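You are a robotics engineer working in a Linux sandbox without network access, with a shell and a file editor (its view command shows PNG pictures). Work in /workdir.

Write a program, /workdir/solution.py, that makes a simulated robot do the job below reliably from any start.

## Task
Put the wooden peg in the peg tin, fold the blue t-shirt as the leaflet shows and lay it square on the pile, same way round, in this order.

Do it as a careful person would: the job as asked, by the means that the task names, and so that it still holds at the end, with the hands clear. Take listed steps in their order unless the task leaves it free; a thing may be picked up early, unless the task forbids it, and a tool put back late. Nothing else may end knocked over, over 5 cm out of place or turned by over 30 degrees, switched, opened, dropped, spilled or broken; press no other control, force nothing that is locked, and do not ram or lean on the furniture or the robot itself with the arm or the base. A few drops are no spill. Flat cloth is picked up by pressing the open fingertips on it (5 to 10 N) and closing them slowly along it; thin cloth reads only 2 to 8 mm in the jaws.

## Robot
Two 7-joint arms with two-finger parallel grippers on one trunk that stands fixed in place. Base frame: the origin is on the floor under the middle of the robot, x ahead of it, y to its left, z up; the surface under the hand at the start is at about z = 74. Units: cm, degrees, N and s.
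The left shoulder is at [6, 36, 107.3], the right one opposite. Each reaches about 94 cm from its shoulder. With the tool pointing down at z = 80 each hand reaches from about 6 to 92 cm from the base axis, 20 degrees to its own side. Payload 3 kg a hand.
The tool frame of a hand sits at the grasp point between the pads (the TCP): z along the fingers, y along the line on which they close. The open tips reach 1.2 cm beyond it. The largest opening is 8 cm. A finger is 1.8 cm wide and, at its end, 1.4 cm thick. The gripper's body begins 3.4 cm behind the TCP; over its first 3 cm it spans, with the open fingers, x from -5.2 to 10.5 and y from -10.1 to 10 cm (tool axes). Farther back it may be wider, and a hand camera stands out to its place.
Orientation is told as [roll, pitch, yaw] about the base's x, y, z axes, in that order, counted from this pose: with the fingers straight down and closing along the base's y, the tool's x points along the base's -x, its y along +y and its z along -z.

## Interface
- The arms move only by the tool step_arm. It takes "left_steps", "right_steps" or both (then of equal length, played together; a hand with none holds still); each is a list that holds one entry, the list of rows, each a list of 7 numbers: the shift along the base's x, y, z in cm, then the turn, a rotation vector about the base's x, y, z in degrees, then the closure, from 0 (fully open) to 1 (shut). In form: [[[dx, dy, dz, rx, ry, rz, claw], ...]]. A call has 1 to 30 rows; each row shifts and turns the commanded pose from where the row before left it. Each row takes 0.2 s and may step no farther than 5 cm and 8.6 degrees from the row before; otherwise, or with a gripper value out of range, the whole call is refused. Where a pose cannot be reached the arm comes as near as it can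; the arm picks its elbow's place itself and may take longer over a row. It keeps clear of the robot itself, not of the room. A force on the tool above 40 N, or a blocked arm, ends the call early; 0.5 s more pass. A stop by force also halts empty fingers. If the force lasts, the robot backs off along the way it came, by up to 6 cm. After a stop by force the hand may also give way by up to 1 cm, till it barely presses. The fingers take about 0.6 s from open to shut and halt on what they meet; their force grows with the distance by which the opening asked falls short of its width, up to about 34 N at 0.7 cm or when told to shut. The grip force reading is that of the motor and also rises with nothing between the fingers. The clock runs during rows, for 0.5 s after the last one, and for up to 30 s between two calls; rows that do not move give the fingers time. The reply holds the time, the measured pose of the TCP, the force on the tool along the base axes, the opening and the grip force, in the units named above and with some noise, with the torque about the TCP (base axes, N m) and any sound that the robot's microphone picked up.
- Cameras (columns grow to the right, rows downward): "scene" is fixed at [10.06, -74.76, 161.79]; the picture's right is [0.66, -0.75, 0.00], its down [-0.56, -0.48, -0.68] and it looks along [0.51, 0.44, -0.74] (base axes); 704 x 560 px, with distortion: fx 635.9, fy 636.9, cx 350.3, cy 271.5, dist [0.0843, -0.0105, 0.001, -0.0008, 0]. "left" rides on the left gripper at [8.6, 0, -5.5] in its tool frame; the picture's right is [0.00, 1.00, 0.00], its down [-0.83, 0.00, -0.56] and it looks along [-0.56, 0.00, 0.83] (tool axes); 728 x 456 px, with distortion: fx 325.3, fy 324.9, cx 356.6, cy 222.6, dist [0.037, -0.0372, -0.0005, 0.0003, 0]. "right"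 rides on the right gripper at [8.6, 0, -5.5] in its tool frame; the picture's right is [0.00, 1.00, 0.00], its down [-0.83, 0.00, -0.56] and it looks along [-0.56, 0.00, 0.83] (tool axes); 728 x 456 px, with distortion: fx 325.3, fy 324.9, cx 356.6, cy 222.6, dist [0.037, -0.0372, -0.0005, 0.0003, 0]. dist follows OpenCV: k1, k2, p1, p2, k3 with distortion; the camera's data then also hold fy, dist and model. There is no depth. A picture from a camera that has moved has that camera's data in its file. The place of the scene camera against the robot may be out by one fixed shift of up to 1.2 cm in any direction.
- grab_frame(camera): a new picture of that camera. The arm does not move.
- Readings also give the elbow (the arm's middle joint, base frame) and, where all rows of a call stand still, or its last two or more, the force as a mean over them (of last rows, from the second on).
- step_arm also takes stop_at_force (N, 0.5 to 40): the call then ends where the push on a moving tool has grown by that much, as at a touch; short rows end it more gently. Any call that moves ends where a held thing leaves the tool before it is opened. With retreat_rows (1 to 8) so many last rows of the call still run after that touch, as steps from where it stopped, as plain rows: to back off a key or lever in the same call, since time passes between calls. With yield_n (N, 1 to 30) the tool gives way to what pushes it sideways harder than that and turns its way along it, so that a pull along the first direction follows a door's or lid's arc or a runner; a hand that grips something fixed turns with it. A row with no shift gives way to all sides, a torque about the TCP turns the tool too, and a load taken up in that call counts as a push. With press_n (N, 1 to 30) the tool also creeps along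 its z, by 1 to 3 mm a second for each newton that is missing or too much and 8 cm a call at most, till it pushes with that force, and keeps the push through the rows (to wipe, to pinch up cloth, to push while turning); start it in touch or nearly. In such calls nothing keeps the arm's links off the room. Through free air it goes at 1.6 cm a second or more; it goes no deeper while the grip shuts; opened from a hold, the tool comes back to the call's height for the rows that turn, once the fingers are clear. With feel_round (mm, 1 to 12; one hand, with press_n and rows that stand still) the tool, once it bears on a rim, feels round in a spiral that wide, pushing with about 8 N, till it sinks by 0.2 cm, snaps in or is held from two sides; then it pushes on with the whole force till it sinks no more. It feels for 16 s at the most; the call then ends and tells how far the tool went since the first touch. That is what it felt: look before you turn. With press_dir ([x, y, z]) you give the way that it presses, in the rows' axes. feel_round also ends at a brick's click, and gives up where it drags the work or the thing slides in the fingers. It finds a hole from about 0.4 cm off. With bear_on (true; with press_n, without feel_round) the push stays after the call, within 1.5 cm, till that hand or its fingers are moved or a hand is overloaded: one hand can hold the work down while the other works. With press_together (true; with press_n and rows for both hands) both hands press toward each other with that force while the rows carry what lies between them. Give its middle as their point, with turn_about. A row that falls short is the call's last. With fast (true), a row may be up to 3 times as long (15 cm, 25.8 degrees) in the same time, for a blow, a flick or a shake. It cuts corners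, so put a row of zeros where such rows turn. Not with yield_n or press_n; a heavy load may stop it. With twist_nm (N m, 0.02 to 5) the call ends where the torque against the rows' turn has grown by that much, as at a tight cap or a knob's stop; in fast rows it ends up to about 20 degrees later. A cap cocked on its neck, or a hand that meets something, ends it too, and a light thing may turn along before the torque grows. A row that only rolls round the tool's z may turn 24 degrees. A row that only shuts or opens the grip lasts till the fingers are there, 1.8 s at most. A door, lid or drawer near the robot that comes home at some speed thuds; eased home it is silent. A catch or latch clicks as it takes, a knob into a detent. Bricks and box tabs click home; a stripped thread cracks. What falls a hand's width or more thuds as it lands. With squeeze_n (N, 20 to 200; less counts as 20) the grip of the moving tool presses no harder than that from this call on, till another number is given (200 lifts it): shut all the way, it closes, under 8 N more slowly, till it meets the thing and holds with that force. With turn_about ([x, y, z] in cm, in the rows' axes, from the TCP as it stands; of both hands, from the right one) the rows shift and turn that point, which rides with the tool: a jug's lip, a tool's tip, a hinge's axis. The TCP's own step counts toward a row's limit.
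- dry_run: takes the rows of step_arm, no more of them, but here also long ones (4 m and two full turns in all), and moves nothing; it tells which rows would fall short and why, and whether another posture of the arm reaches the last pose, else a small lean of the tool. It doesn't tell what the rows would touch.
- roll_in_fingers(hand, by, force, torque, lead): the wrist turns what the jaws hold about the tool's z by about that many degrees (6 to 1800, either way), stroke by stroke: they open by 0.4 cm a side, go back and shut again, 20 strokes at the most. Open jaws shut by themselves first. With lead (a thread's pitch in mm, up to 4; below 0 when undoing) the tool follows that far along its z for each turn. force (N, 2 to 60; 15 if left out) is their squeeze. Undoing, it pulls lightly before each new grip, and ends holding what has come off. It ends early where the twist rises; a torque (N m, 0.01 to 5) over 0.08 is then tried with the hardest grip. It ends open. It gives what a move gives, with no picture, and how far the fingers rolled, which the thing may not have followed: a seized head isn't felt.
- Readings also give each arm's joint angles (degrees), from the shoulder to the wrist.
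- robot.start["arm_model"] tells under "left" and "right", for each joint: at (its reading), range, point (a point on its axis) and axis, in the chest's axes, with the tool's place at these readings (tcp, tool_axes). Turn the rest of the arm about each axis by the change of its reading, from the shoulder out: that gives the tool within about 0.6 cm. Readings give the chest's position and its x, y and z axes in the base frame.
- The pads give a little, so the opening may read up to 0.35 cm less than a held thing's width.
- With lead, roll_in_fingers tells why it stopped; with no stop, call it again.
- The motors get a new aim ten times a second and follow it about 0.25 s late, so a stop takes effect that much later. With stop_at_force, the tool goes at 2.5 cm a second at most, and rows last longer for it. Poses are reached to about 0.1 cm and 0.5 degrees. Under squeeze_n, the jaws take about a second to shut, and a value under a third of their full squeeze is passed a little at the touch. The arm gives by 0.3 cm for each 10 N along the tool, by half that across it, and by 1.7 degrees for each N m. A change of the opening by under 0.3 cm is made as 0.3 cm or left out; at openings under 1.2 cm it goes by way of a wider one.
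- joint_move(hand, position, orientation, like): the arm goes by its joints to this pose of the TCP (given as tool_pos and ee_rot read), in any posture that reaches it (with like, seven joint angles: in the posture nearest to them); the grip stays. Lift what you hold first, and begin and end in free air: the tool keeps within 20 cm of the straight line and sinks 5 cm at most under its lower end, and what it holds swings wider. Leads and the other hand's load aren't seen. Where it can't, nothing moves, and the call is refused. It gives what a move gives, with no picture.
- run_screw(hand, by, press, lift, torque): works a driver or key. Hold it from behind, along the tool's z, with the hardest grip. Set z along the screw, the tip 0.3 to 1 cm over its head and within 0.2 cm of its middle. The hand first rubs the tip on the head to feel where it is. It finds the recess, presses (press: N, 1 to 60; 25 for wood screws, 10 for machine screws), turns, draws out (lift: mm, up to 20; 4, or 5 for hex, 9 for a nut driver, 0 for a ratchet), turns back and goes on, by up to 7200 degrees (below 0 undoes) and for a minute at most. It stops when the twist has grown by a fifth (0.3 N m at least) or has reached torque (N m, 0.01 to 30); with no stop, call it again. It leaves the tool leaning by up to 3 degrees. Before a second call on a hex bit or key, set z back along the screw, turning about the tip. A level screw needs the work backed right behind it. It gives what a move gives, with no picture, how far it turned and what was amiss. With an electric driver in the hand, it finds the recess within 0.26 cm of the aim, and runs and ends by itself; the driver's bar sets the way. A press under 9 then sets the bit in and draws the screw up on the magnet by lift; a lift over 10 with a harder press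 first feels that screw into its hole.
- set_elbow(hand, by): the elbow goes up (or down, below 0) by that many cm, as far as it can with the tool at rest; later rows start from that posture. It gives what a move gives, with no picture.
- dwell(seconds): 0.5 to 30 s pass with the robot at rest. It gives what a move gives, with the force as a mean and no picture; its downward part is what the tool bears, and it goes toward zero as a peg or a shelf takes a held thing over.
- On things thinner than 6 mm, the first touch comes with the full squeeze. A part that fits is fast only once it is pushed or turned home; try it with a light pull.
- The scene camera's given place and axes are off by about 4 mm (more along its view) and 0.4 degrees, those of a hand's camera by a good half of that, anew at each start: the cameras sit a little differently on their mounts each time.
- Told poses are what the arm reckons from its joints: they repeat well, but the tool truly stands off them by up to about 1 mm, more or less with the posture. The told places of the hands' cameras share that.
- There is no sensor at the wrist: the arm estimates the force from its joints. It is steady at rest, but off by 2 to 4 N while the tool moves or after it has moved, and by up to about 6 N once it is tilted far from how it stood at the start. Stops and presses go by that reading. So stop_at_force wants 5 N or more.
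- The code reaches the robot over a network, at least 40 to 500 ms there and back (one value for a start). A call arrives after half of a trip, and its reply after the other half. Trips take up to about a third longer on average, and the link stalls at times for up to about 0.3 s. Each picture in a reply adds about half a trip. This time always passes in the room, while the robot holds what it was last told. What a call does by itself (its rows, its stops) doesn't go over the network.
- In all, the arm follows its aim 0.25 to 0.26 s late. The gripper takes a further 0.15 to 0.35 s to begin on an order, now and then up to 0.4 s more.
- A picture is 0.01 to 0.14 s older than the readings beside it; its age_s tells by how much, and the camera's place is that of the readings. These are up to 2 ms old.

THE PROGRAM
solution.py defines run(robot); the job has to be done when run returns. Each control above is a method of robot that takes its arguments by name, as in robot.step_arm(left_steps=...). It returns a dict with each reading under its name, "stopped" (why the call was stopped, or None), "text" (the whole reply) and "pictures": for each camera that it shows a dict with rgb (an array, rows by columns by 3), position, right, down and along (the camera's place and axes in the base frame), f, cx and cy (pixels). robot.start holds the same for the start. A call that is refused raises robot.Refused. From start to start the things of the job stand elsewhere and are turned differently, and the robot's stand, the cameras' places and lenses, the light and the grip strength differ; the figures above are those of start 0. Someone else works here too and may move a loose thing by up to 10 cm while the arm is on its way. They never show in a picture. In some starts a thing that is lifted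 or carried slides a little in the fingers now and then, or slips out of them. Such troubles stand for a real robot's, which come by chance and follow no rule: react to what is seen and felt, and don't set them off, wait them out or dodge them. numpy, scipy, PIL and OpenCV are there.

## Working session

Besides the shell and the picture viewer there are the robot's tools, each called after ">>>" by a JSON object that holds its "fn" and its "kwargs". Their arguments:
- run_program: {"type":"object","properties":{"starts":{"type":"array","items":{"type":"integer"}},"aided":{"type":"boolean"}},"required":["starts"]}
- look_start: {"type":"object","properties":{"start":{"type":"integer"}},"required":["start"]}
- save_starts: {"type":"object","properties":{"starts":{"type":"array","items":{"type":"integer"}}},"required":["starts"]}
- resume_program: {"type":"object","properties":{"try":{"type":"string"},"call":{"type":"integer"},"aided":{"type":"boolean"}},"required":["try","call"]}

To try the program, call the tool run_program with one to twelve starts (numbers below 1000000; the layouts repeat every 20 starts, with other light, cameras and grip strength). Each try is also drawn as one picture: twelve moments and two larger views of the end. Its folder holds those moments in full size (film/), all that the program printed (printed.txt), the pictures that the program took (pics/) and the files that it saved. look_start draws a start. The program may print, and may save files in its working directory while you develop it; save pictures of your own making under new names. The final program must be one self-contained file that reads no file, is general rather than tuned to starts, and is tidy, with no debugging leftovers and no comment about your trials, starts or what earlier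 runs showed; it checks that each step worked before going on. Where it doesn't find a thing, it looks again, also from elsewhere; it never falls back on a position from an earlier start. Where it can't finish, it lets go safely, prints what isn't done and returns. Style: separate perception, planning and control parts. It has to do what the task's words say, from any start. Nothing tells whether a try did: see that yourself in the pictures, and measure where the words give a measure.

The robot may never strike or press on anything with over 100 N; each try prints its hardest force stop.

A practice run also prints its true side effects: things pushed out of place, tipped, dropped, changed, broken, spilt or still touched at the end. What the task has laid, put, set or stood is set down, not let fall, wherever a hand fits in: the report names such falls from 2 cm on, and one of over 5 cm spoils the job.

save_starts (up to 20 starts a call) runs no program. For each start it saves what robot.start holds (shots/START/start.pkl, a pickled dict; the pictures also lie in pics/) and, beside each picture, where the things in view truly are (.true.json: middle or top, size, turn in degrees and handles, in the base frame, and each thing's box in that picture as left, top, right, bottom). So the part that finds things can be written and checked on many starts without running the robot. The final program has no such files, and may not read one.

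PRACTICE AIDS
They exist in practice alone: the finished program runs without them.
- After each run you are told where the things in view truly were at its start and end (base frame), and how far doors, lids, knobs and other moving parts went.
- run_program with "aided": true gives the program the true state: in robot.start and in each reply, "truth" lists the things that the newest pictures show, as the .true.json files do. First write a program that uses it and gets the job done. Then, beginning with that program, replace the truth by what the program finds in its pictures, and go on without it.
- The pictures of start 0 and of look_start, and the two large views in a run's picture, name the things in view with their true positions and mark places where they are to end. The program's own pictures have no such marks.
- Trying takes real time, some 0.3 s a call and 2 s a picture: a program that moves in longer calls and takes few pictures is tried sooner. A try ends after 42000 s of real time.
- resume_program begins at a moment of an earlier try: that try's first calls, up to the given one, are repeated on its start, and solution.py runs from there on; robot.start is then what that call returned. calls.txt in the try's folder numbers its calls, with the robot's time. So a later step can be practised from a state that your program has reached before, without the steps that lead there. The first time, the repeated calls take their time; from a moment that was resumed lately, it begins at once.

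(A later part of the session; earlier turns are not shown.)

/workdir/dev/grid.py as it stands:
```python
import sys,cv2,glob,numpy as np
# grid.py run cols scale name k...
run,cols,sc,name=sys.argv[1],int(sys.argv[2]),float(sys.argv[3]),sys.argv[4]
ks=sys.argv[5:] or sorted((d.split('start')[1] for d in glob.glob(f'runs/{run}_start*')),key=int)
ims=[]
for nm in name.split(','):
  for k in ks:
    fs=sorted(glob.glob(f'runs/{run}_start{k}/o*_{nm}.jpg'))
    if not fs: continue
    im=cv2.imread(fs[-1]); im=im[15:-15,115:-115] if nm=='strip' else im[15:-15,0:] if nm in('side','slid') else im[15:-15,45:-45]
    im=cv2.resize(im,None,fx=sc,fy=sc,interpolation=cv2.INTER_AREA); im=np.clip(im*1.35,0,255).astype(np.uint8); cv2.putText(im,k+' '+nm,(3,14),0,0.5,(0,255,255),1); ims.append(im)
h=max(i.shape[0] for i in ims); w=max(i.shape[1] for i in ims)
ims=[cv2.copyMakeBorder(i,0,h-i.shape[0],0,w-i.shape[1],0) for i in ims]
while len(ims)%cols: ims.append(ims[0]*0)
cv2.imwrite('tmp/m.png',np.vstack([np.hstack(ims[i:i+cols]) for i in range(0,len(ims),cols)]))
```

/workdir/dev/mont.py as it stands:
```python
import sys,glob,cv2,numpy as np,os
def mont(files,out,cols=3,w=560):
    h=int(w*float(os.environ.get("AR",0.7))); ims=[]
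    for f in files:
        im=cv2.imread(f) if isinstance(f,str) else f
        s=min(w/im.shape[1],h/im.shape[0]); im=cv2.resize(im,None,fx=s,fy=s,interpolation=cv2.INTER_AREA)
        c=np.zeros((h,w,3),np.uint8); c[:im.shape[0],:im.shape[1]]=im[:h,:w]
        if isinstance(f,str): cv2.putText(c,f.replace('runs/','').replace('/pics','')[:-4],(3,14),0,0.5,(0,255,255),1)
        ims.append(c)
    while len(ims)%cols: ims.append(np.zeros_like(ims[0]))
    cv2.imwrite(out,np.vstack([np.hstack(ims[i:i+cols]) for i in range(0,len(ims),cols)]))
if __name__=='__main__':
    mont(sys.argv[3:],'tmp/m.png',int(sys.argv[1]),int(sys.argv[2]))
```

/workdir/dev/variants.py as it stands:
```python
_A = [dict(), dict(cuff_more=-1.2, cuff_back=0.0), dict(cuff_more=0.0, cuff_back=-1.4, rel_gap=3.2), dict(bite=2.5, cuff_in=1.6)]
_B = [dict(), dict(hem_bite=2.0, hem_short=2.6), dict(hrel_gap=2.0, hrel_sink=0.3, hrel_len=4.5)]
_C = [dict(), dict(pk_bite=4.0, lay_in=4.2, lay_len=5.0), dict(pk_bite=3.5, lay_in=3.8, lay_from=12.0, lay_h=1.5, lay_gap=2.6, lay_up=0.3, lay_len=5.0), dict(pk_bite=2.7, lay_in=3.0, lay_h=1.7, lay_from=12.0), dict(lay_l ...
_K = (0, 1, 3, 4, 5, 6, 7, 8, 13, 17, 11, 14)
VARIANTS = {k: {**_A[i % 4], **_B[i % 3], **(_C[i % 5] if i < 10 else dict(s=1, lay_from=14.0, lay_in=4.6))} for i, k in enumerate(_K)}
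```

```bash
cd /workdir; for k in 13 3 4; do echo == $k; grep -B3 -E "out of reach|passed its limit" runs/014_start$k/log.txt | grep -v "stops so far: 1, the hardest at 4. N'\]" | sed -E 's/gf [0-9]+ //g; s/[a-z_]+\/[a-z_]+\///' | cut -c1-250 | head -8; done; echo == 17; grep -v truth runs/014_start17/log.txt | sed -n '8,26p' | sed -E 's/ q\[.*//' | cut -c1-150; for k in 0 1 3 4 5 6 7 8 17 11 14; do echo -n "$k "; grep "SHOW strip" runs/014_start$k/log.txt | tail -1 | cut -d']' -f2 | cut -c9-70| tr '\n' '|';  grep "SHOW hem" runs/014_start$k/log.txt | tail -1| cut -d']' -f2| cut -c9-72 | tr '\n' ' '; grep -o "top_z': [0-9.]*, 'own" runs/014_start$k/log.txt | grep -o "[0-9.]*" | uniq | tr '\n' ' '; echo; done; python3 dev/grid.py 014 11 0.85 strip 0 1 3 4 5 6 7 8 17 11 14; cp tmp/m.png tmp/a.png;  python3 dev/grid.py 014 11 0.545 hem 0 1 3 4 5 6 7 8 17 11 14; cp tmp/m.png tmp/b.png; AR=0.75 python3 dev/mont.py 5 460 runs/014_start1[14]/o*laid* runs/014_start11/s*scene.jpg; python3 -c "
import cv2,numpy as np
a=[cv2.imread('tmp/%s.png'%n) for n in 'abm']; cv2.imwrite('tmp/m.png',np.vstack([cv2.resize(i,(2000,i.shape[0]*2000//i.shape[1]),interpolation=cv2.INTER_AREA) for i in a]))"
```

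```text
== 13
   truth {'centre': [60.4, -21.1, 74.4], 'top_z': 76.1, 'own_corners': [[39.6, -37.2, 74.2], [37.1, -18.5, 75.5], [71.3, -24.1, 75.4], [75.1, -40.6, 74.2]], 'neck': [79.7, -14.5, 74.2]}
SHOW slid [ 36.54 -20.48] ang 8.2 len 44.16 left 8.79..7.37 right -16.56..-16.56 ext 9.1 25.8 a0 -0.0 hemang -0.6
t=88.9 follow | l [41.2, -35.1, 79.1] [3, 0, 8] F[-1, -1, 1] gap 7.97 q[58, 83, 23, 23, -25, 79, 76]
   !! ['left hand out of reach, approached as far as the arm can: row 19 (row 19: the arm is stretched; short by 2.0 cm and 0.0 degrees)']
== 3
t=47.0 follow | l [26.8, -4.8, 74.7] [-3, 0, 0] F[0, 1, 1] gap 3.67 q[32, 29, 22, 142, -43, 12, 94] | r [56.5, 3.7, 74.8] [-4, 0, 33] F[1, -1, 1] gap 3.67 q[29, 44, 10, 103, -19, 35, 18]
t=48.8 press | l [26.8, -4.9, 74.2] [-3, 0, 0] F[1, 2, 8] gap 3.67 q[33, 30, 21, 141, -44, 12, 95] | r [56.6, 3.7, 74.2] [-3, 0, 33] F[-2, -3, 7] gap 3.67 q[29, 45, 10, 102, -19, 34, 18]
t=50.0 pinch | l [26.8, -5.2, 74.2] [-3, 0, 0] F[2, 2, 3] gap 2.10 q[33, 30, 22, 140, -44, 13, 95] | r [56.7, 3.6, 74.2] [-3, 0, 33] F[0, -1, 3] gap 2.31 q[29, 45, 10, 103, -19, 34, 18]
   !! ['stops so far: 1, the hardest at 46 N', 'stopped in row 3 (left hand): the force on the tool passed its limit at 46 N (the readings are from after the stop); the commanded pose is now the measured one']
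--
edge offset left 0.10000000000000009
edge offset right -0.1499999999999999
t=86.5 follow | l [26.8, -34.7, 75.2] [4, 0, 0] F[1, 2, -1] gap 3.67 q[55, 64, 29, 69, -32, 58, 88] | r [57.0, -42.3, 74.8] [4, 0, -30] F[0, 0, 0] gap 3.71 q[-4, 30, -2, 133, 15, 17, 10]
== 4
t=41.8 follow | l [26.2, -4.0, 74.7] [-3, 0, 5] F[0, 1, 1] gap 3.33 q[28, 29, 25, 142, -52, 13, 106] | r [55.6, 7.1, 74.7] [-3, 0, 37] F[-1, 0, 1] gap 3.33 q[30, 47, 13, 99, -21, 36, 18]
t=43.3 press | l [26.2, -4.0, 74.2] [-3, 0, 5] F[1, 2, 7] gap 3.33 q[29, 30, 24, 142, -53, 13, 107] | r [55.6, 7.1, 74.2] [-3, 0, 37] F[-3, -3, 8] gap 3.33 q[29, 47, 13, 99, -21, 36, 18]
t=44.4 pinch | l [26.2, -4.2, 74.2] [-3, 0, 5] F[1, -1, 2] gap 1.92 q[29, 30, 24, 142, -53, 13, 107] | r [55.7, 7.0, 74.3] [-3, 0, 38] F[0, 0, 2] gap 1.92 q[29, 47, 13, 99, -21, 36, 18]
   !! ['stops so far: 1, the hardest at 41 N', 'stopped in row 3 (left hand): the force on the tool passed its limit at 41 N (the readings are from after the stop); the commanded pose is now the measured one']
== 17
peg score 0.8 [47.4 24.2] 65.0
t=12.9 put_peg_in_tin/pick_up_peg/follow | l [48.0, 25.4, 82.1] [-2, 22, 65] F[0, -2, 1] gap 3.81 gf 0
peg score 0.85 [47.4 24.2] 65.0
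t=18.1 put_peg_in_tin/pick_up_peg/feel_along | l [48.1, 25.5, 75.0] [-2, 22, 64] F[2, -1, 1] gap 3.81 gf 0
   !! ["stopped in row 8 (left hand): the force on the tool changed by as much as was asked; the commanded pose now lies on the row's line, as far alo
t=19.6 put_peg_in_tin/pick_up_peg/set_gap | l [48.0, 25.5, 75.0] [-2, 22, 64] F[2, 0, 1] gap 1.29 gf 35
t=21.4 put_peg_in_tin/pick_up_peg/carry | l [48.0, 25.5, 85.0] [-2, 22, 64] F[2, -1, -2] gap 1.16 gf 35
t=26.6 look_at_tin/look/carry | l [65.2, 22.8, 90.9] [0, 20, -100] F[2, -1, 1] gap 1.16 gf 35
tin score 0.71 [59.05 26.15]
t=29.8 put_peg_in_tin/set_peg_down/carry | l [58.4, 23.4, 84.1] [0, -28, -101] F[3, -2, 0] gap 1.16 gf 35
tin score 0.72 [59.05 26.  ]
t=33.4 put_peg_in_tin/set_peg_down/feel_along | l [58.6, 23.6, 80.6] [0, -28, -100] F[3, -3, 1] gap 1.16 gf 35
   !! ["stopped in row 6 (left hand): the force on the tool changed by as much as was asked; the commanded pose now lies on the row's line, as far alo
t=34.8 put_peg_in_tin/set_peg_down/set_gap | l [58.6, 23.6, 80.6] [0, -28, -100] F[4, -2, 0] gap 2.65 gf 0
t=36.4 put_peg_in_tin/set_peg_down/follow | l [58.5, 23.6, 89.6] [0, -28, -100] F[3, -2, -1] gap 2.65 gf 0
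t=38.8 look_at_tin/look/follow | l [58.7, 24.0, 90.8] [0, 20, -100] F[0, -2, 2] gap 7.99 gf 0
tin score 0.56 [59.25 26.35]
tin share 0.3822148577740956
t=43.9 survey/look/follow | l [40.0, 41.9, 99.0] [0, 0, 0] F[2, -1, 0] gap 7.99 gf 0
0  len 44.03 left 8.36..8.36 right -8.35..-8.38 ext 8.6 8.6 a0 0| len 21.72 left 8.67..8.39 right -8.64..-8.45 ext 8.7 8.7 a0 -0. 74.8 75.9 76.2 76.1 77.3 77.1 82.7 82.6 
1  len 44.06 left 8.83..8.46 right -8.81..-8.46 ext 8.9 8.8 a0 -| len 21.41 left 8.88..8.71 right -8.90..-8.64 ext 9.1 8.9 a0 0.0 74.8 76.1 77.1 76.2 77.6 77.8 81.9 
3  len 44.07 left 7.70..7.58 right -7.74..-7.50 ext 8.9 7.8 a0 -| len 21.76 left 8.17..7.89 right -8.11..-7.95 ext 8.9 8.2 a0 0.0 74.8 76.3 76.8 76.6 77.3 82.3 
4  len 44.07 left 7.97..7.88 right -7.94..-7.86 ext 8.5 8.1 a0 -| len 22.23 left 8.30..7.92 right -8.32..-7.95 ext 8.5 8.3 a0 0.0 74.9 76.5 76.6 76.4 77.9 77.8 
5  len 44.10 left 8.60..8.14 right -8.55..-8.12 ext 8.6 8.5 a0 -| len 21.78 left 8.68..8.72 right -8.66..-8.76 ext 8.8 8.9 a0 0.0 74.8 76.2 76.0 76.2 76.1 77.0 77.1 81.9 
6  len 44.26 left 8.74..8.59 right -8.76..-8.57 ext 8.8 8.8 a0 -|3 len 22.14 left 8.84..8.51 right -8.80..-8.53 ext 8.8 8.9 a0 0. 74.8 77.2 76.7 76.4 76.3 77.2 77.0 83.4 
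7  len 43.54 left 7.93..7.47 right -7.90..-7.49 ext 8.4 7.9 a0 0|8 len 21.18 left 8.11..7.85 right -8.15..-7.83 ext 8.4 8.1 a0 0. 74.8 76.0 75.9 76.8 76.9 77.6 82.8 
8  len 43.87 left 8.41..8.06 right -8.42..-8.04 ext 8.8 8.4 a0 0| len 21.42 left 8.58..8.30 right -8.60..-8.31 ext 8.8 8.6 a0 -0. 74.8 76.1 76.0 76.2 77.1 82.2 
17  len 43.52 left 8.48..8.09 right -8.48..-8.07 ext 8.5 8.4 a0 0| len 21.17 left 8.55..8.02 right -8.57..-8.01 ext 8.5 8.5 a0 -0. 75.0 76.0 77.1 77.6 77.2 
11  len 44.25 left 8.46..7.81 right -8.41..-7.80 ext 9.2 8.6 a0 -| len 21.83 left 8.64..8.81 right -8.63..-8.77 ext 9.0 8.8 a0 -0. 74.8 76.1 76.0 76.4 77.1 77.0 81.6 
14  len 43.85 left 8.53..7.92 right -8.52..-7.90 ext 8.7 8.4 a0 -| len 21.47 left 8.63..8.34 right -8.64..-8.38 ext 8.6 8.6 a0 -0. 74.8 75.9 76.3 77.2 77.1 81.7 
```

View /workdir/tmp/m.png

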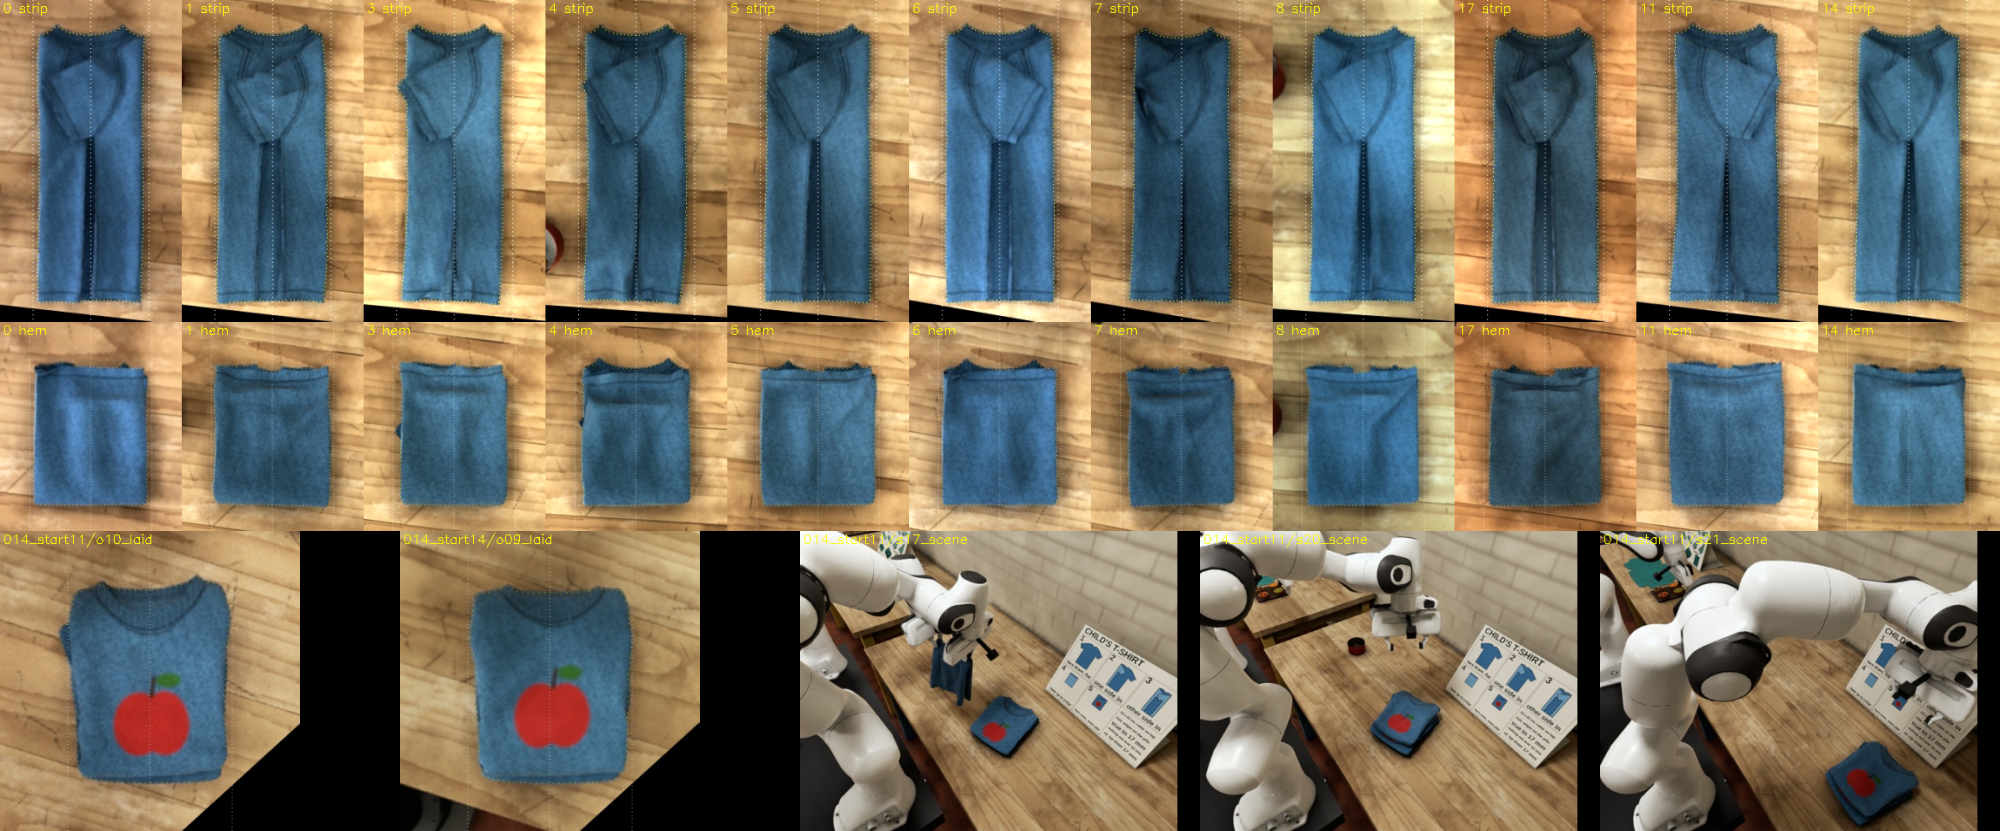

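```bash
cd /workdir && wc -l src/*.py dev/*.py && cat dev/mk.sh && cat src/a_geom.py src/b_see.py
```

```text
  135 src/a_geom.py
  340 src/b_see.py
  385 src/c_plan.py
  134 src/d_ctl.py
  345 src/e_job.py
   56 dev/debug.py
   27 dev/e1.py
   41 dev/e2.py
   32 dev/e3.py
   45 dev/flip1.py
   66 dev/flip2.py
   69 dev/flip3.py
   15 dev/grid.py
   70 dev/lib0.py
   13 dev/mont.py
   71 dev/peg1.py
   17 dev/t_leaf.py
   14 dev/t_peg.py
   28 dev/t_plan.py
   23 dev/t_see.py
   24 dev/t_tin.py
    5 dev/variants.py
   26 dev/vis.py
 1981 total
cd /workdir; cat src/*.py dev/debug.py dev/variants.py > solution.py; python3 -m py_compile solution.py; date
"""Put the peg in its tin, fold the t-shirt as the leaflet shows and lay it on the pile.

A limp shirt only stays square in two hands, and the left hand doesn't reach the pile. So the
pile is slid toward the middle to take the shirt and is then slid back to where it stood.

Units are cm, degrees and N, in the robot's base frame. The file has five parts:
geometry, perception, planning, control and the job itself.
"""
from dataclasses import dataclass, replace

import cv2
import numpy as np
from scipy.optimize import minimize
from scipy.spatial.transform import Rotation

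LEFT, RIGHT = HANDS = ("left", "right")
SIDE_OF = {LEFT: 1, RIGHT: -1}
SHOULDER = {LEFT: np.array([6.0, 36.0, 107.3]), RIGHT: np.array([6.0, -36.0, 107.3])}
TABLE_Z = 74.0
MAX_GAP = 8.0
TIP_REACH = 1.2  # how far the fingertips stand beyond the TCP
TIN_RADIUS, TIN_HEIGHT = 4.2, 5.0
PEG_LENGTH, PEG_RADIUS = 8.2, 0.8
PILE_HEIGHT = 4.2
FOLDED_WIDTH, FOLDED_LENGTH = 18.0, 22.0  # from the leaflet


class JobError(Exception):
    """A step could not be done."""


class NotSeen(JobError):
    """A picture doesn't show what was looked for."""


# ---------------------------------------------------------------- geometry

def heading(angle):
    """The horizontal unit vector at this angle from the base's x."""
    return np.array([np.cos(np.radians(angle)), np.sin(np.radians(angle))])


def bearing(vector):
    return float(np.degrees(np.arctan2(vector[1], vector[0])))


def wrap(angle, period=360.0):
    return (angle + period / 2) % period - period / 2


def distance(p, q):
    return float(np.linalg.norm(p - q))


def parts(count):
    """Even steps from just after 0 to 1."""
    return np.arange(1, count + 1) / count


def above(xy, height):
    """The point at this height over the table."""
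    return np.array([xy[0], xy[1], TABLE_Z + height])


def attitude(yaw, lean=(0.0, 0.0)):
    """Fingers down at this yaw, with the hand leant toward `lean` by its length in degrees."""
    return (Rotation.from_rotvec([-lean[1], lean[0], 0.0], degrees=True)
            * Rotation.from_rotvec([0.0, 0.0, yaw], degrees=True))


@dataclass(frozen=True)
class Frame:
    """Axes on the table: `a` runs along the angle, `b` to the left of it."""
    origin: np.ndarray
    angle: float

    @property
    def axes(self):
        cos, sin = heading(self.angle)
        return np.array([[cos, sin], [-sin, cos]])

    def vector(self, a, b):
        return np.array([a, b]) @ self.axes

    def point(self, a, b):
        return self.origin + self.vector(a, b)

    def local(self, xy):
        return (xy - self.origin) @ self.axes.T

    def world(self, ab):
        return self.origin + np.asarray(ab) @ self.axes

    def moved(self, a, b, turn=0.0):
        return Frame(self.point(a, b), self.angle + turn)

    def toward(self, other, part):
        return Frame(self.origin + part * (other.origin - self.origin),
                     self.angle + part * (other.angle - self.angle))

    def swung(self, length, turn):
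        """The axes after they have gone this far to their left, on an arc."""
        return self.moved(*length * np.sinc(turn / 360) * heading(90 + turn / 2), turn)


@dataclass(frozen=True)
class Pose:
    """A hand's place, given by the point between its fingertips; no gap keeps the grip."""
    tip: np.ndarray
    rot: Rotation
    gap: float = None

    @property
    def tcp(self):
        return self.tip + self.rot.apply([0.0, 0.0, TIP_REACH])

    @property
    def height(self):
        return self.tip[2] - TABLE_Z

    def shifted(self, xy=(0.0, 0.0), up=0.0):
        return replace(self, tip=self.tip + [xy[0], xy[1], up])

    def at_height(self, height):
        return replace(self, tip=above(self.tip, height))

    def opened(self, gap):
        return replace(self, gap=gap)

    def carried(self, old, new):
        """The pose that stands to the axes `new` as this one stands to `old`."""
        return replace(self, tip=above(new.world(old.local(self.tip[:2])), self.height),
                       rot=attitude(new.angle - old.angle) * self.rot)


# -------------------------------------------------------------- perception

def project(picture, points):
    """The pixels at which points appear, and whether they lie within the picture."""
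    rays = points - np.asarray(picture["position"])
    depth = np.maximum(rays @ np.asarray(picture["along"]), 1e-3)
    x = rays @ np.asarray(picture["right"]) / depth
    y = rays @ np.asarray(picture["down"]) / depth
    k1, k2, p1, p2, k3 = picture.get("dist", np.zeros(5))
    r2 = np.minimum(x * x + y * y, 2.2)
    radial = 1 + r2 * (k1 + r2 * (k2 + r2 * k3))
    col = picture["cx"] + picture["f"] * (x * radial + 2 * p1 * x * y + p2 * (r2 + 2 * x * x))
    row = picture["cy"] + picture.get("fy", picture["f"]) * (
        y * radial + p1 * (r2 + 2 * y * y) + 2 * p2 * x * y)
    rows, cols = picture["rgb"].shape[:2]
    return col, row, (col > 0) & (col < cols - 1) & (row > 0) & (row < rows - 1)


def finger_mask(picture):
    """The pixels of a hand camera's picture that its fingers may cover."""
    mask = np.zeros(picture["rgb"].shape[:2], np.uint8)
    finger = np.array([[0.31, 0.20], [0.66, 0.20], [1.25, 0.80], [0.50, 0.80], [0.31, 0.52]])
    finger[:, 0] -= (MAX_GAP - picture["gap"]) * np.array([0.045, 0.045, 0.06, 0.06, 0.045])
    for side in (1, -1):
        corners = finger * [side, 1] * picture["f"] + [picture["cx"], picture["cy"]]
        cv2.fillPoly(mask, [corners.astype(np.int32)], 1)
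    return mask


class TopView:
    """A hand camera's picture redrawn as from straight above, true for things at one height."""

    def __init__(self, picture, frame, reach, height, pixel=0.1):
        self.frame, self.pixel = frame, pixel
        self.corner = -np.broadcast_to(reach, 2)
        self.places = frame.world(np.stack(
            np.meshgrid(*(np.arange(low, -low, pixel) for low in self.corner)), -1))
        col, row, within = project(
            picture, np.dstack([self.places, np.full(self.places.shape[:2], TABLE_Z + height)]))
        col, row = col.astype(np.float32), row.astype(np.float32)
        self.rgb = cv2.remap(picture["rgb"], col, row, cv2.INTER_LINEAR)
        self.seen = within & (cv2.remap(finger_mask(picture), col, row, cv2.INTER_NEAREST) == 0)
        self.red, self.green, self.blue = np.moveaxis(
            cv2.GaussianBlur(self.rgb.astype(np.float32), (0, 0), 1.0), -1, 0)

    def world(self, pixels):
        return self.frame.world(self.corner + self.pixel * np.asarray(pixels, float))

    def cloth(self):
        return (self.blue > self.red) & self.seen

    def on_wood(self, values):
        """The usual value on the table top."""
        wood = self.seen & (self.red > 1.3 * self.blue) & (self.red < 2.0 * self.green)
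        if not wood.any():
            raise NotSeen("the table can't be seen")
        return np.median(values[wood])

    def colourless(self):
        """What is white, grey or black, judged against the colour of the table."""
        yellow = (self.green - self.blue) / (self.red + self.green + self.blue + 40)
        reddish = (self.red > 2.2 * self.green) & (self.red > 0.3 * self.on_wood(self.red))
        bluish = self.blue > 1.3 * self.red + 3
        return (yellow < self.on_wood(yellow) - 0.045) & ~reddish & ~bluish & self.seen

    def on_table(self):
        """Where most of what is seen around is wood or cloth, and not the floor."""
        wood = (self.green > 0.5 * self.on_wood(self.green)) & (self.red < 1.8 * self.green)
        votes = np.where(wood & ~self.colourless() | self.cloth(), 1.0, -1.0) * self.seen
        return cv2.blur(votes, (int(18.0 / self.pixel),) * 2, borderType=cv2.BORDER_CONSTANT) > 0

    def outlines(self, mask, least_area, thinnest=0.5):
        """The outlines of a mask's patches, largest first."""
        size = int(thinnest / self.pixel) | 1
        mask = cv2.morphologyEx(mask.astype(np.uint8), cv2.MORPH_OPEN,
                                cv2.getStructuringElement(cv2.MORPH_ELLIPSE, (size, size)))
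        contours, _ = cv2.findContours(mask, cv2.RETR_EXTERNAL, cv2.CHAIN_APPROX_NONE)
        return [self.world(c[:, 0]) for c in sorted(contours, key=cv2.contourArea, reverse=True)
                if cv2.contourArea(c) * self.pixel ** 2 >= least_area]


def area(outline):
    return cv2.contourArea(outline.astype(np.float32))


def centroid(outline):
    m = cv2.moments(outline.astype(np.float32))
    return np.array([m["m10"], m["m01"]]) / m["m00"]


def find_tin(picture, near, reach):
    """The middle of the tin: grey and black just inside its rim all round, but not just outside."""
    view = TopView(picture, Frame(near, 0.0), reach + 2 * TIN_RADIUS, TIN_HEIGHT, 0.15)
    colourless = np.where(view.seen, view.colourless(), 0.3).astype(np.float32)
    grid = view.pixel * np.dstack(np.mgrid[-36:37, -36:37])
    halves = []
    for angle in range(0, 360, 60):
        inner, outer = ((np.abs(np.linalg.norm(grid, axis=-1) - TIN_RADIUS - offset) < 0.4)
                        & (grid @ heading(angle) > 0) for offset in (-0.5, 0.3))
        halves.append(cv2.filter2D(colourless, -1, inner / inner.sum() - outer / outer.sum()))
    score = cv2.GaussianBlur((np.mean(halves, axis=0) + np.min(halves, axis=0)) / 2, (0, 0), 0.7)
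    score *= view.on_table() & (np.linalg.norm(view.places - near, axis=-1) < reach)
    _, best, _, pixel = cv2.minMaxLoc(score)
    note("tin score", round(best, 2), view.world(pixel))
    if best < 0.25:
        raise NotSeen("the peg tin can't be seen")
    return view.world(pixel)


def tin_holds_peg(picture, tin):
    """Whether wood covers part of the tin's grey floor."""
    view = TopView(picture, Frame(tin, 0.0), 8.0, TIN_HEIGHT)
    inside = view.seen & (np.linalg.norm(view.places - tin, axis=-1) < TIN_RADIUS - 0.8)
    note("tin share", 1 - view.colourless()[inside].mean())
    return inside.any() and view.colourless()[inside].mean() < 0.9


def peg_contrast(brightness, angle, pixel):
    """At each pixel, how much darker a peg lying there at this angle is than all around it."""
    span = pixel * np.arange(-int(6.0 / pixel), int(6.0 / pixel) + 1)
    grid = np.stack(np.meshgrid(span, span), -1)
    a, b = np.moveaxis(Frame(np.zeros(2), angle).local(grid), -1, 0)

    def mean(at_a, at_b, half_a, half_b):
        weight = (np.clip((half_a - np.abs(a - at_a)) / pixel + 0.5, 0, 1)
                  * np.clip((half_b - np.abs(b - at_b)) / pixel + 0.5, 0, 1))
        return cv2.filter2D(brightness, -1, weight / weight.sum(), borderType=cv2.BORDER_CONSTANT)

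    thirds = [mean(at, 0.0, 1.4, PEG_RADIUS) for at in (-2.8, 0.0, 2.8)]
    around = ([mean(at, side, 2.0, 0.4) for at in (-2.0, 2.0) for side in (-1.5, 1.5)]
              + [mean(at, 0.0, 0.5, PEG_RADIUS) for at in (-5.0, 5.0)])
    least = np.min(around, axis=0) - np.max(thirds, axis=0)
    return (least + np.mean(around, axis=0) - np.mean(thirds, axis=0)) / 2 * (least > 0.1)


def find_peg(picture, near, reach, tin):
    """The middle and the axis of the peg, where it lies outside the tin."""
    view = TopView(picture, Frame(near, 0.0), reach, PEG_RADIUS, 0.2)
    light = cv2.erode(view.rgb[..., 1], cv2.getStructuringElement(cv2.MORPH_CROSS, (3, 3)))
    light = np.clip(view.seen * light / view.on_wood(light), 0.2, 0.9)
    brightness = np.log(light / 0.2).astype(np.float32)
    free = (np.linalg.norm(view.places - tin, axis=-1) > TIN_RADIUS + 0.8) & ~view.cloth()
    free &= view.on_table()

    def best_at(angle):
        _, score, _, pixel = cv2.minMaxLoc(free * peg_contrast(brightness, angle, view.pixel))
        return score, angle, pixel

    _, rough, _ = max(map(best_at, np.arange(-90.0, 90.0, 10.0)))
    score, angle, pixel = max(map(best_at, rough + np.arange(-5.0, 5.1, 2.5)))
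    note("peg score", round(score, 2), view.world(pixel), angle)
    if score < 0.4:
        raise NotSeen("the peg can't be seen")
    return Frame(view.world(pixel), angle)


def find_leaflet(picture, near, reach):
    """The near left corner of the leaflet's ground, which ends where bare table is seen."""
    view = TopView(picture, Frame(near, 0.0), reach, 0.0, 0.2)
    white = view.colourless() & (view.blue > 1.3 * view.on_wood(view.blue))
    white = cv2.morphologyEx(white.astype(np.uint8), cv2.MORPH_CLOSE, np.ones((11, 11), np.uint8))
    patches = view.outlines(white, least_area=12.0, thinnest=1.2)
    if patches:
        x, y = np.vstack(patches).T
        beside = view.places[view.seen & (white == 0)] - [x.min() + 6.0, 0.0]
        beside = beside[(np.abs(beside[:, 0]) < 1.0) & (beside[:, 1] > y[x < x.min() + 9.0].max())]
        if len(beside):
            return np.array([x.min(), beside[:, 1].min()])
    raise NotSeen("the leaflet can't be seen")


def cloth_patches(picture, near, reach, height, pixel=0.1):
    """The outlines of the garment-sized blue patches, the one nearest to `near` first."""
    view = TopView(picture, Frame(near, 0.0), reach, height, pixel)
    patches = view.outlines(view.cloth(), least_area=200.0)
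    if not patches:
        raise NotSeen("the cloth can't be seen")
    return sorted(patches, key=lambda patch: distance(centroid(patch), near))


@dataclass(frozen=True)
class Edge:
    """A straight edge: one coordinate as a function of the other."""
    offset: float
    slope: float

    def at(self, place):
        return self.offset + self.slope * place

    @property
    def angle(self):
        return float(np.degrees(np.arctan(self.slope)))


def fit_edge(along, across, span, side):
    """The line through the outermost points on one side (+1 or -1), untroubled by a few bumps."""
    places, values = [], []
    for place in np.arange(span[0], span[1] + 0.01, 0.5):
        near = np.abs(along - place) < 0.15
        if near.any():
            places.append(place)
            values.append(side * np.max(side * across[near]))
    if len(places) < 4:
        raise NotSeen("an edge of the cloth isn't where it should be")
    places, values = np.array(places), np.array(values)
    i, j = np.triu_indices(len(places), max(1, len(places) // 3))
    slope = np.median((values[j] - values[i]) / (places[j] - places[i]))
    return Edge(float(np.median(values - slope * places)), float(slope))


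@dataclass(frozen=True)
class Garment:
    """An outline with its axes: from the middle of the lower edge toward the collar."""
    outline: np.ndarray
    frame: Frame

    @property
    def points(self):
        return self.frame.local(self.outline)

    @property
    def length(self):
        return float(self.points[:, 0].max())

    @property
    def middle(self):
        """The same axes, halfway to the collar."""
        return self.frame.moved(self.length / 2, 0.0)

    def extent(self, side, part=(0.0, 1.0)):
        """How far this part of its length reaches to one side of the axis."""
        a, b = self.points.T
        return float(np.max(side * b[(a >= part[0] * self.length) & (a <= part[1] * self.length)]))

    def side_edge(self, side, part):
        a, b = self.points.T
        return fit_edge(a, b, np.multiply(part, self.length), side)

    def lower_edge(self):
        a, b = self.points.T
        return fit_edge(b, a, (-7.0, 7.0), -1)

    def width(self, part):
        middle = np.mean(part) * self.length
        return self.side_edge(1, part).at(middle) - self.side_edge(-1, part).at(middle)

    def cuff(self, side):
        """The outer tip of a sleeve and the edge of its opening."""
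        a, b = self.points.T
        tip = np.median(a[side * b > np.max(side * b) - 0.2])
        return tip, fit_edge(a, b, (tip - 7.0, tip - 1.5), side)

    def squared(self, part):
        """The same garment with its axes laid midway between its side edges."""
        garment = self
        for _ in range(3):
            left, right = garment.side_edge(1, part), garment.side_edge(-1, part)
            garment = garment.with_axis((left.offset + right.offset) / 2,
                                        (left.angle + right.angle) / 2)
        return garment

    def squared_to_side(self, side, half_width):
        """The same garment with its axes laid half a width from one side edge."""
        garment = self
        for _ in range(3):
            edge = garment.side_edge(side, BELOW_SLEEVES)
            garment = garment.with_axis(edge.offset - side * half_width, edge.angle)
        return garment

    def with_axis(self, offset, turn):
        turned = replace(self, frame=self.frame.moved(0.0, offset, turn))
        return replace(self, frame=turned.frame.moved(turned.lower_edge().offset, 0.0))


# The parts of a garment's length over which its sides are straight, spread and folded.
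BELOW_SLEEVES, FOLDED_SIDES = (0.08, 0.5), (0.12, 0.8)


def garment_along(outline, angle):
    """A garment with rough axes through its middle at this angle."""
    frame = Frame(centroid(outline), angle)
    return Garment(outline, frame.moved(frame.local(outline)[:, 0].min(), 0.0))


def find_spread_shirt(picture, near, reach):
    """Roughly where the spread shirt lies."""
    outline = max(cloth_patches(picture, near, reach, 0.3, 0.15), key=area)
    if area(outline) < 2.5 * FOLDED_WIDTH * FOLDED_LENGTH:
        raise NotSeen("the spread t-shirt can't be seen")
    return centroid(outline)


def spread_garment(outline):
    """A spread shirt's axis is its mirror line, and its sleeves are at the collar's end."""
    centre, sample = centroid(outline), outline[::max(1, len(outline) // 200)]

    def mismatch(angle):
        points = Frame(centre, angle).local(sample)
        return np.linalg.norm(points[:, None] - points * [1, -1], axis=2).min(axis=1).mean()

    angle = min(np.arange(-90.0, 90.0, 2.0), key=mismatch)
    note("mismatch", mismatch(angle))
    if mismatch(angle) > 1.0:
        raise NotSeen("the spread t-shirt can't be seen whole")
    a, b = Frame(centre, angle).local(outline).T
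    angle = angle if a[np.argmax(np.abs(b))] > 0 else wrap(angle + 180)
    return garment_along(outline, angle).squared(BELOW_SLEEVES)


def red_print(picture, outline, height):
    """The middle of the red print within an outline, or None."""
    view = TopView(picture, Frame(centroid(outline), 0.0), 16.0, height)
    red = view.seen & (view.red > 1.1 * (view.green + view.blue) + 5)
    for patch in view.outlines(red, least_area=12.0):
        if cv2.pointPolygonTest(outline.astype(np.float32), tuple(centroid(patch)), False) > 0:
            return centroid(patch)
    return None


def find_pile(picture, near, reach, height=PILE_HEIGHT - 0.8):
    """The folded shirts, face up: their print lies toward the fold, away from the collar."""
    for outline in cloth_patches(picture, near, reach, height):
        middle = red_print(picture, outline, height)
        if middle is not None and area(outline) < 2 * FOLDED_WIDTH * FOLDED_LENGTH:
            toward_collar = bearing(centroid(outline) - middle)
            box_angle = cv2.minAreaRect(outline.astype(np.float32))[2]
            angle = toward_collar + wrap(box_angle - toward_collar, 90.0)
            return garment_along(outline, angle).squared(FOLDED_SIDES)
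    raise NotSeen("the pile can't be seen")


def cloth_edge_offset(picture, point, outward, height):
    """How far beyond `point`, in the direction `outward`, the cloth ends; None if unseen."""
    view = TopView(picture, Frame(point, outward), (2.5, 0.8), height, 0.05)
    share = view.cloth().mean(axis=0)
    if share[:4].mean() < 0.7 or share[-4:].mean() > 0.3:
        return None
    return float(view.corner[0] + view.pixel * share.sum())
```

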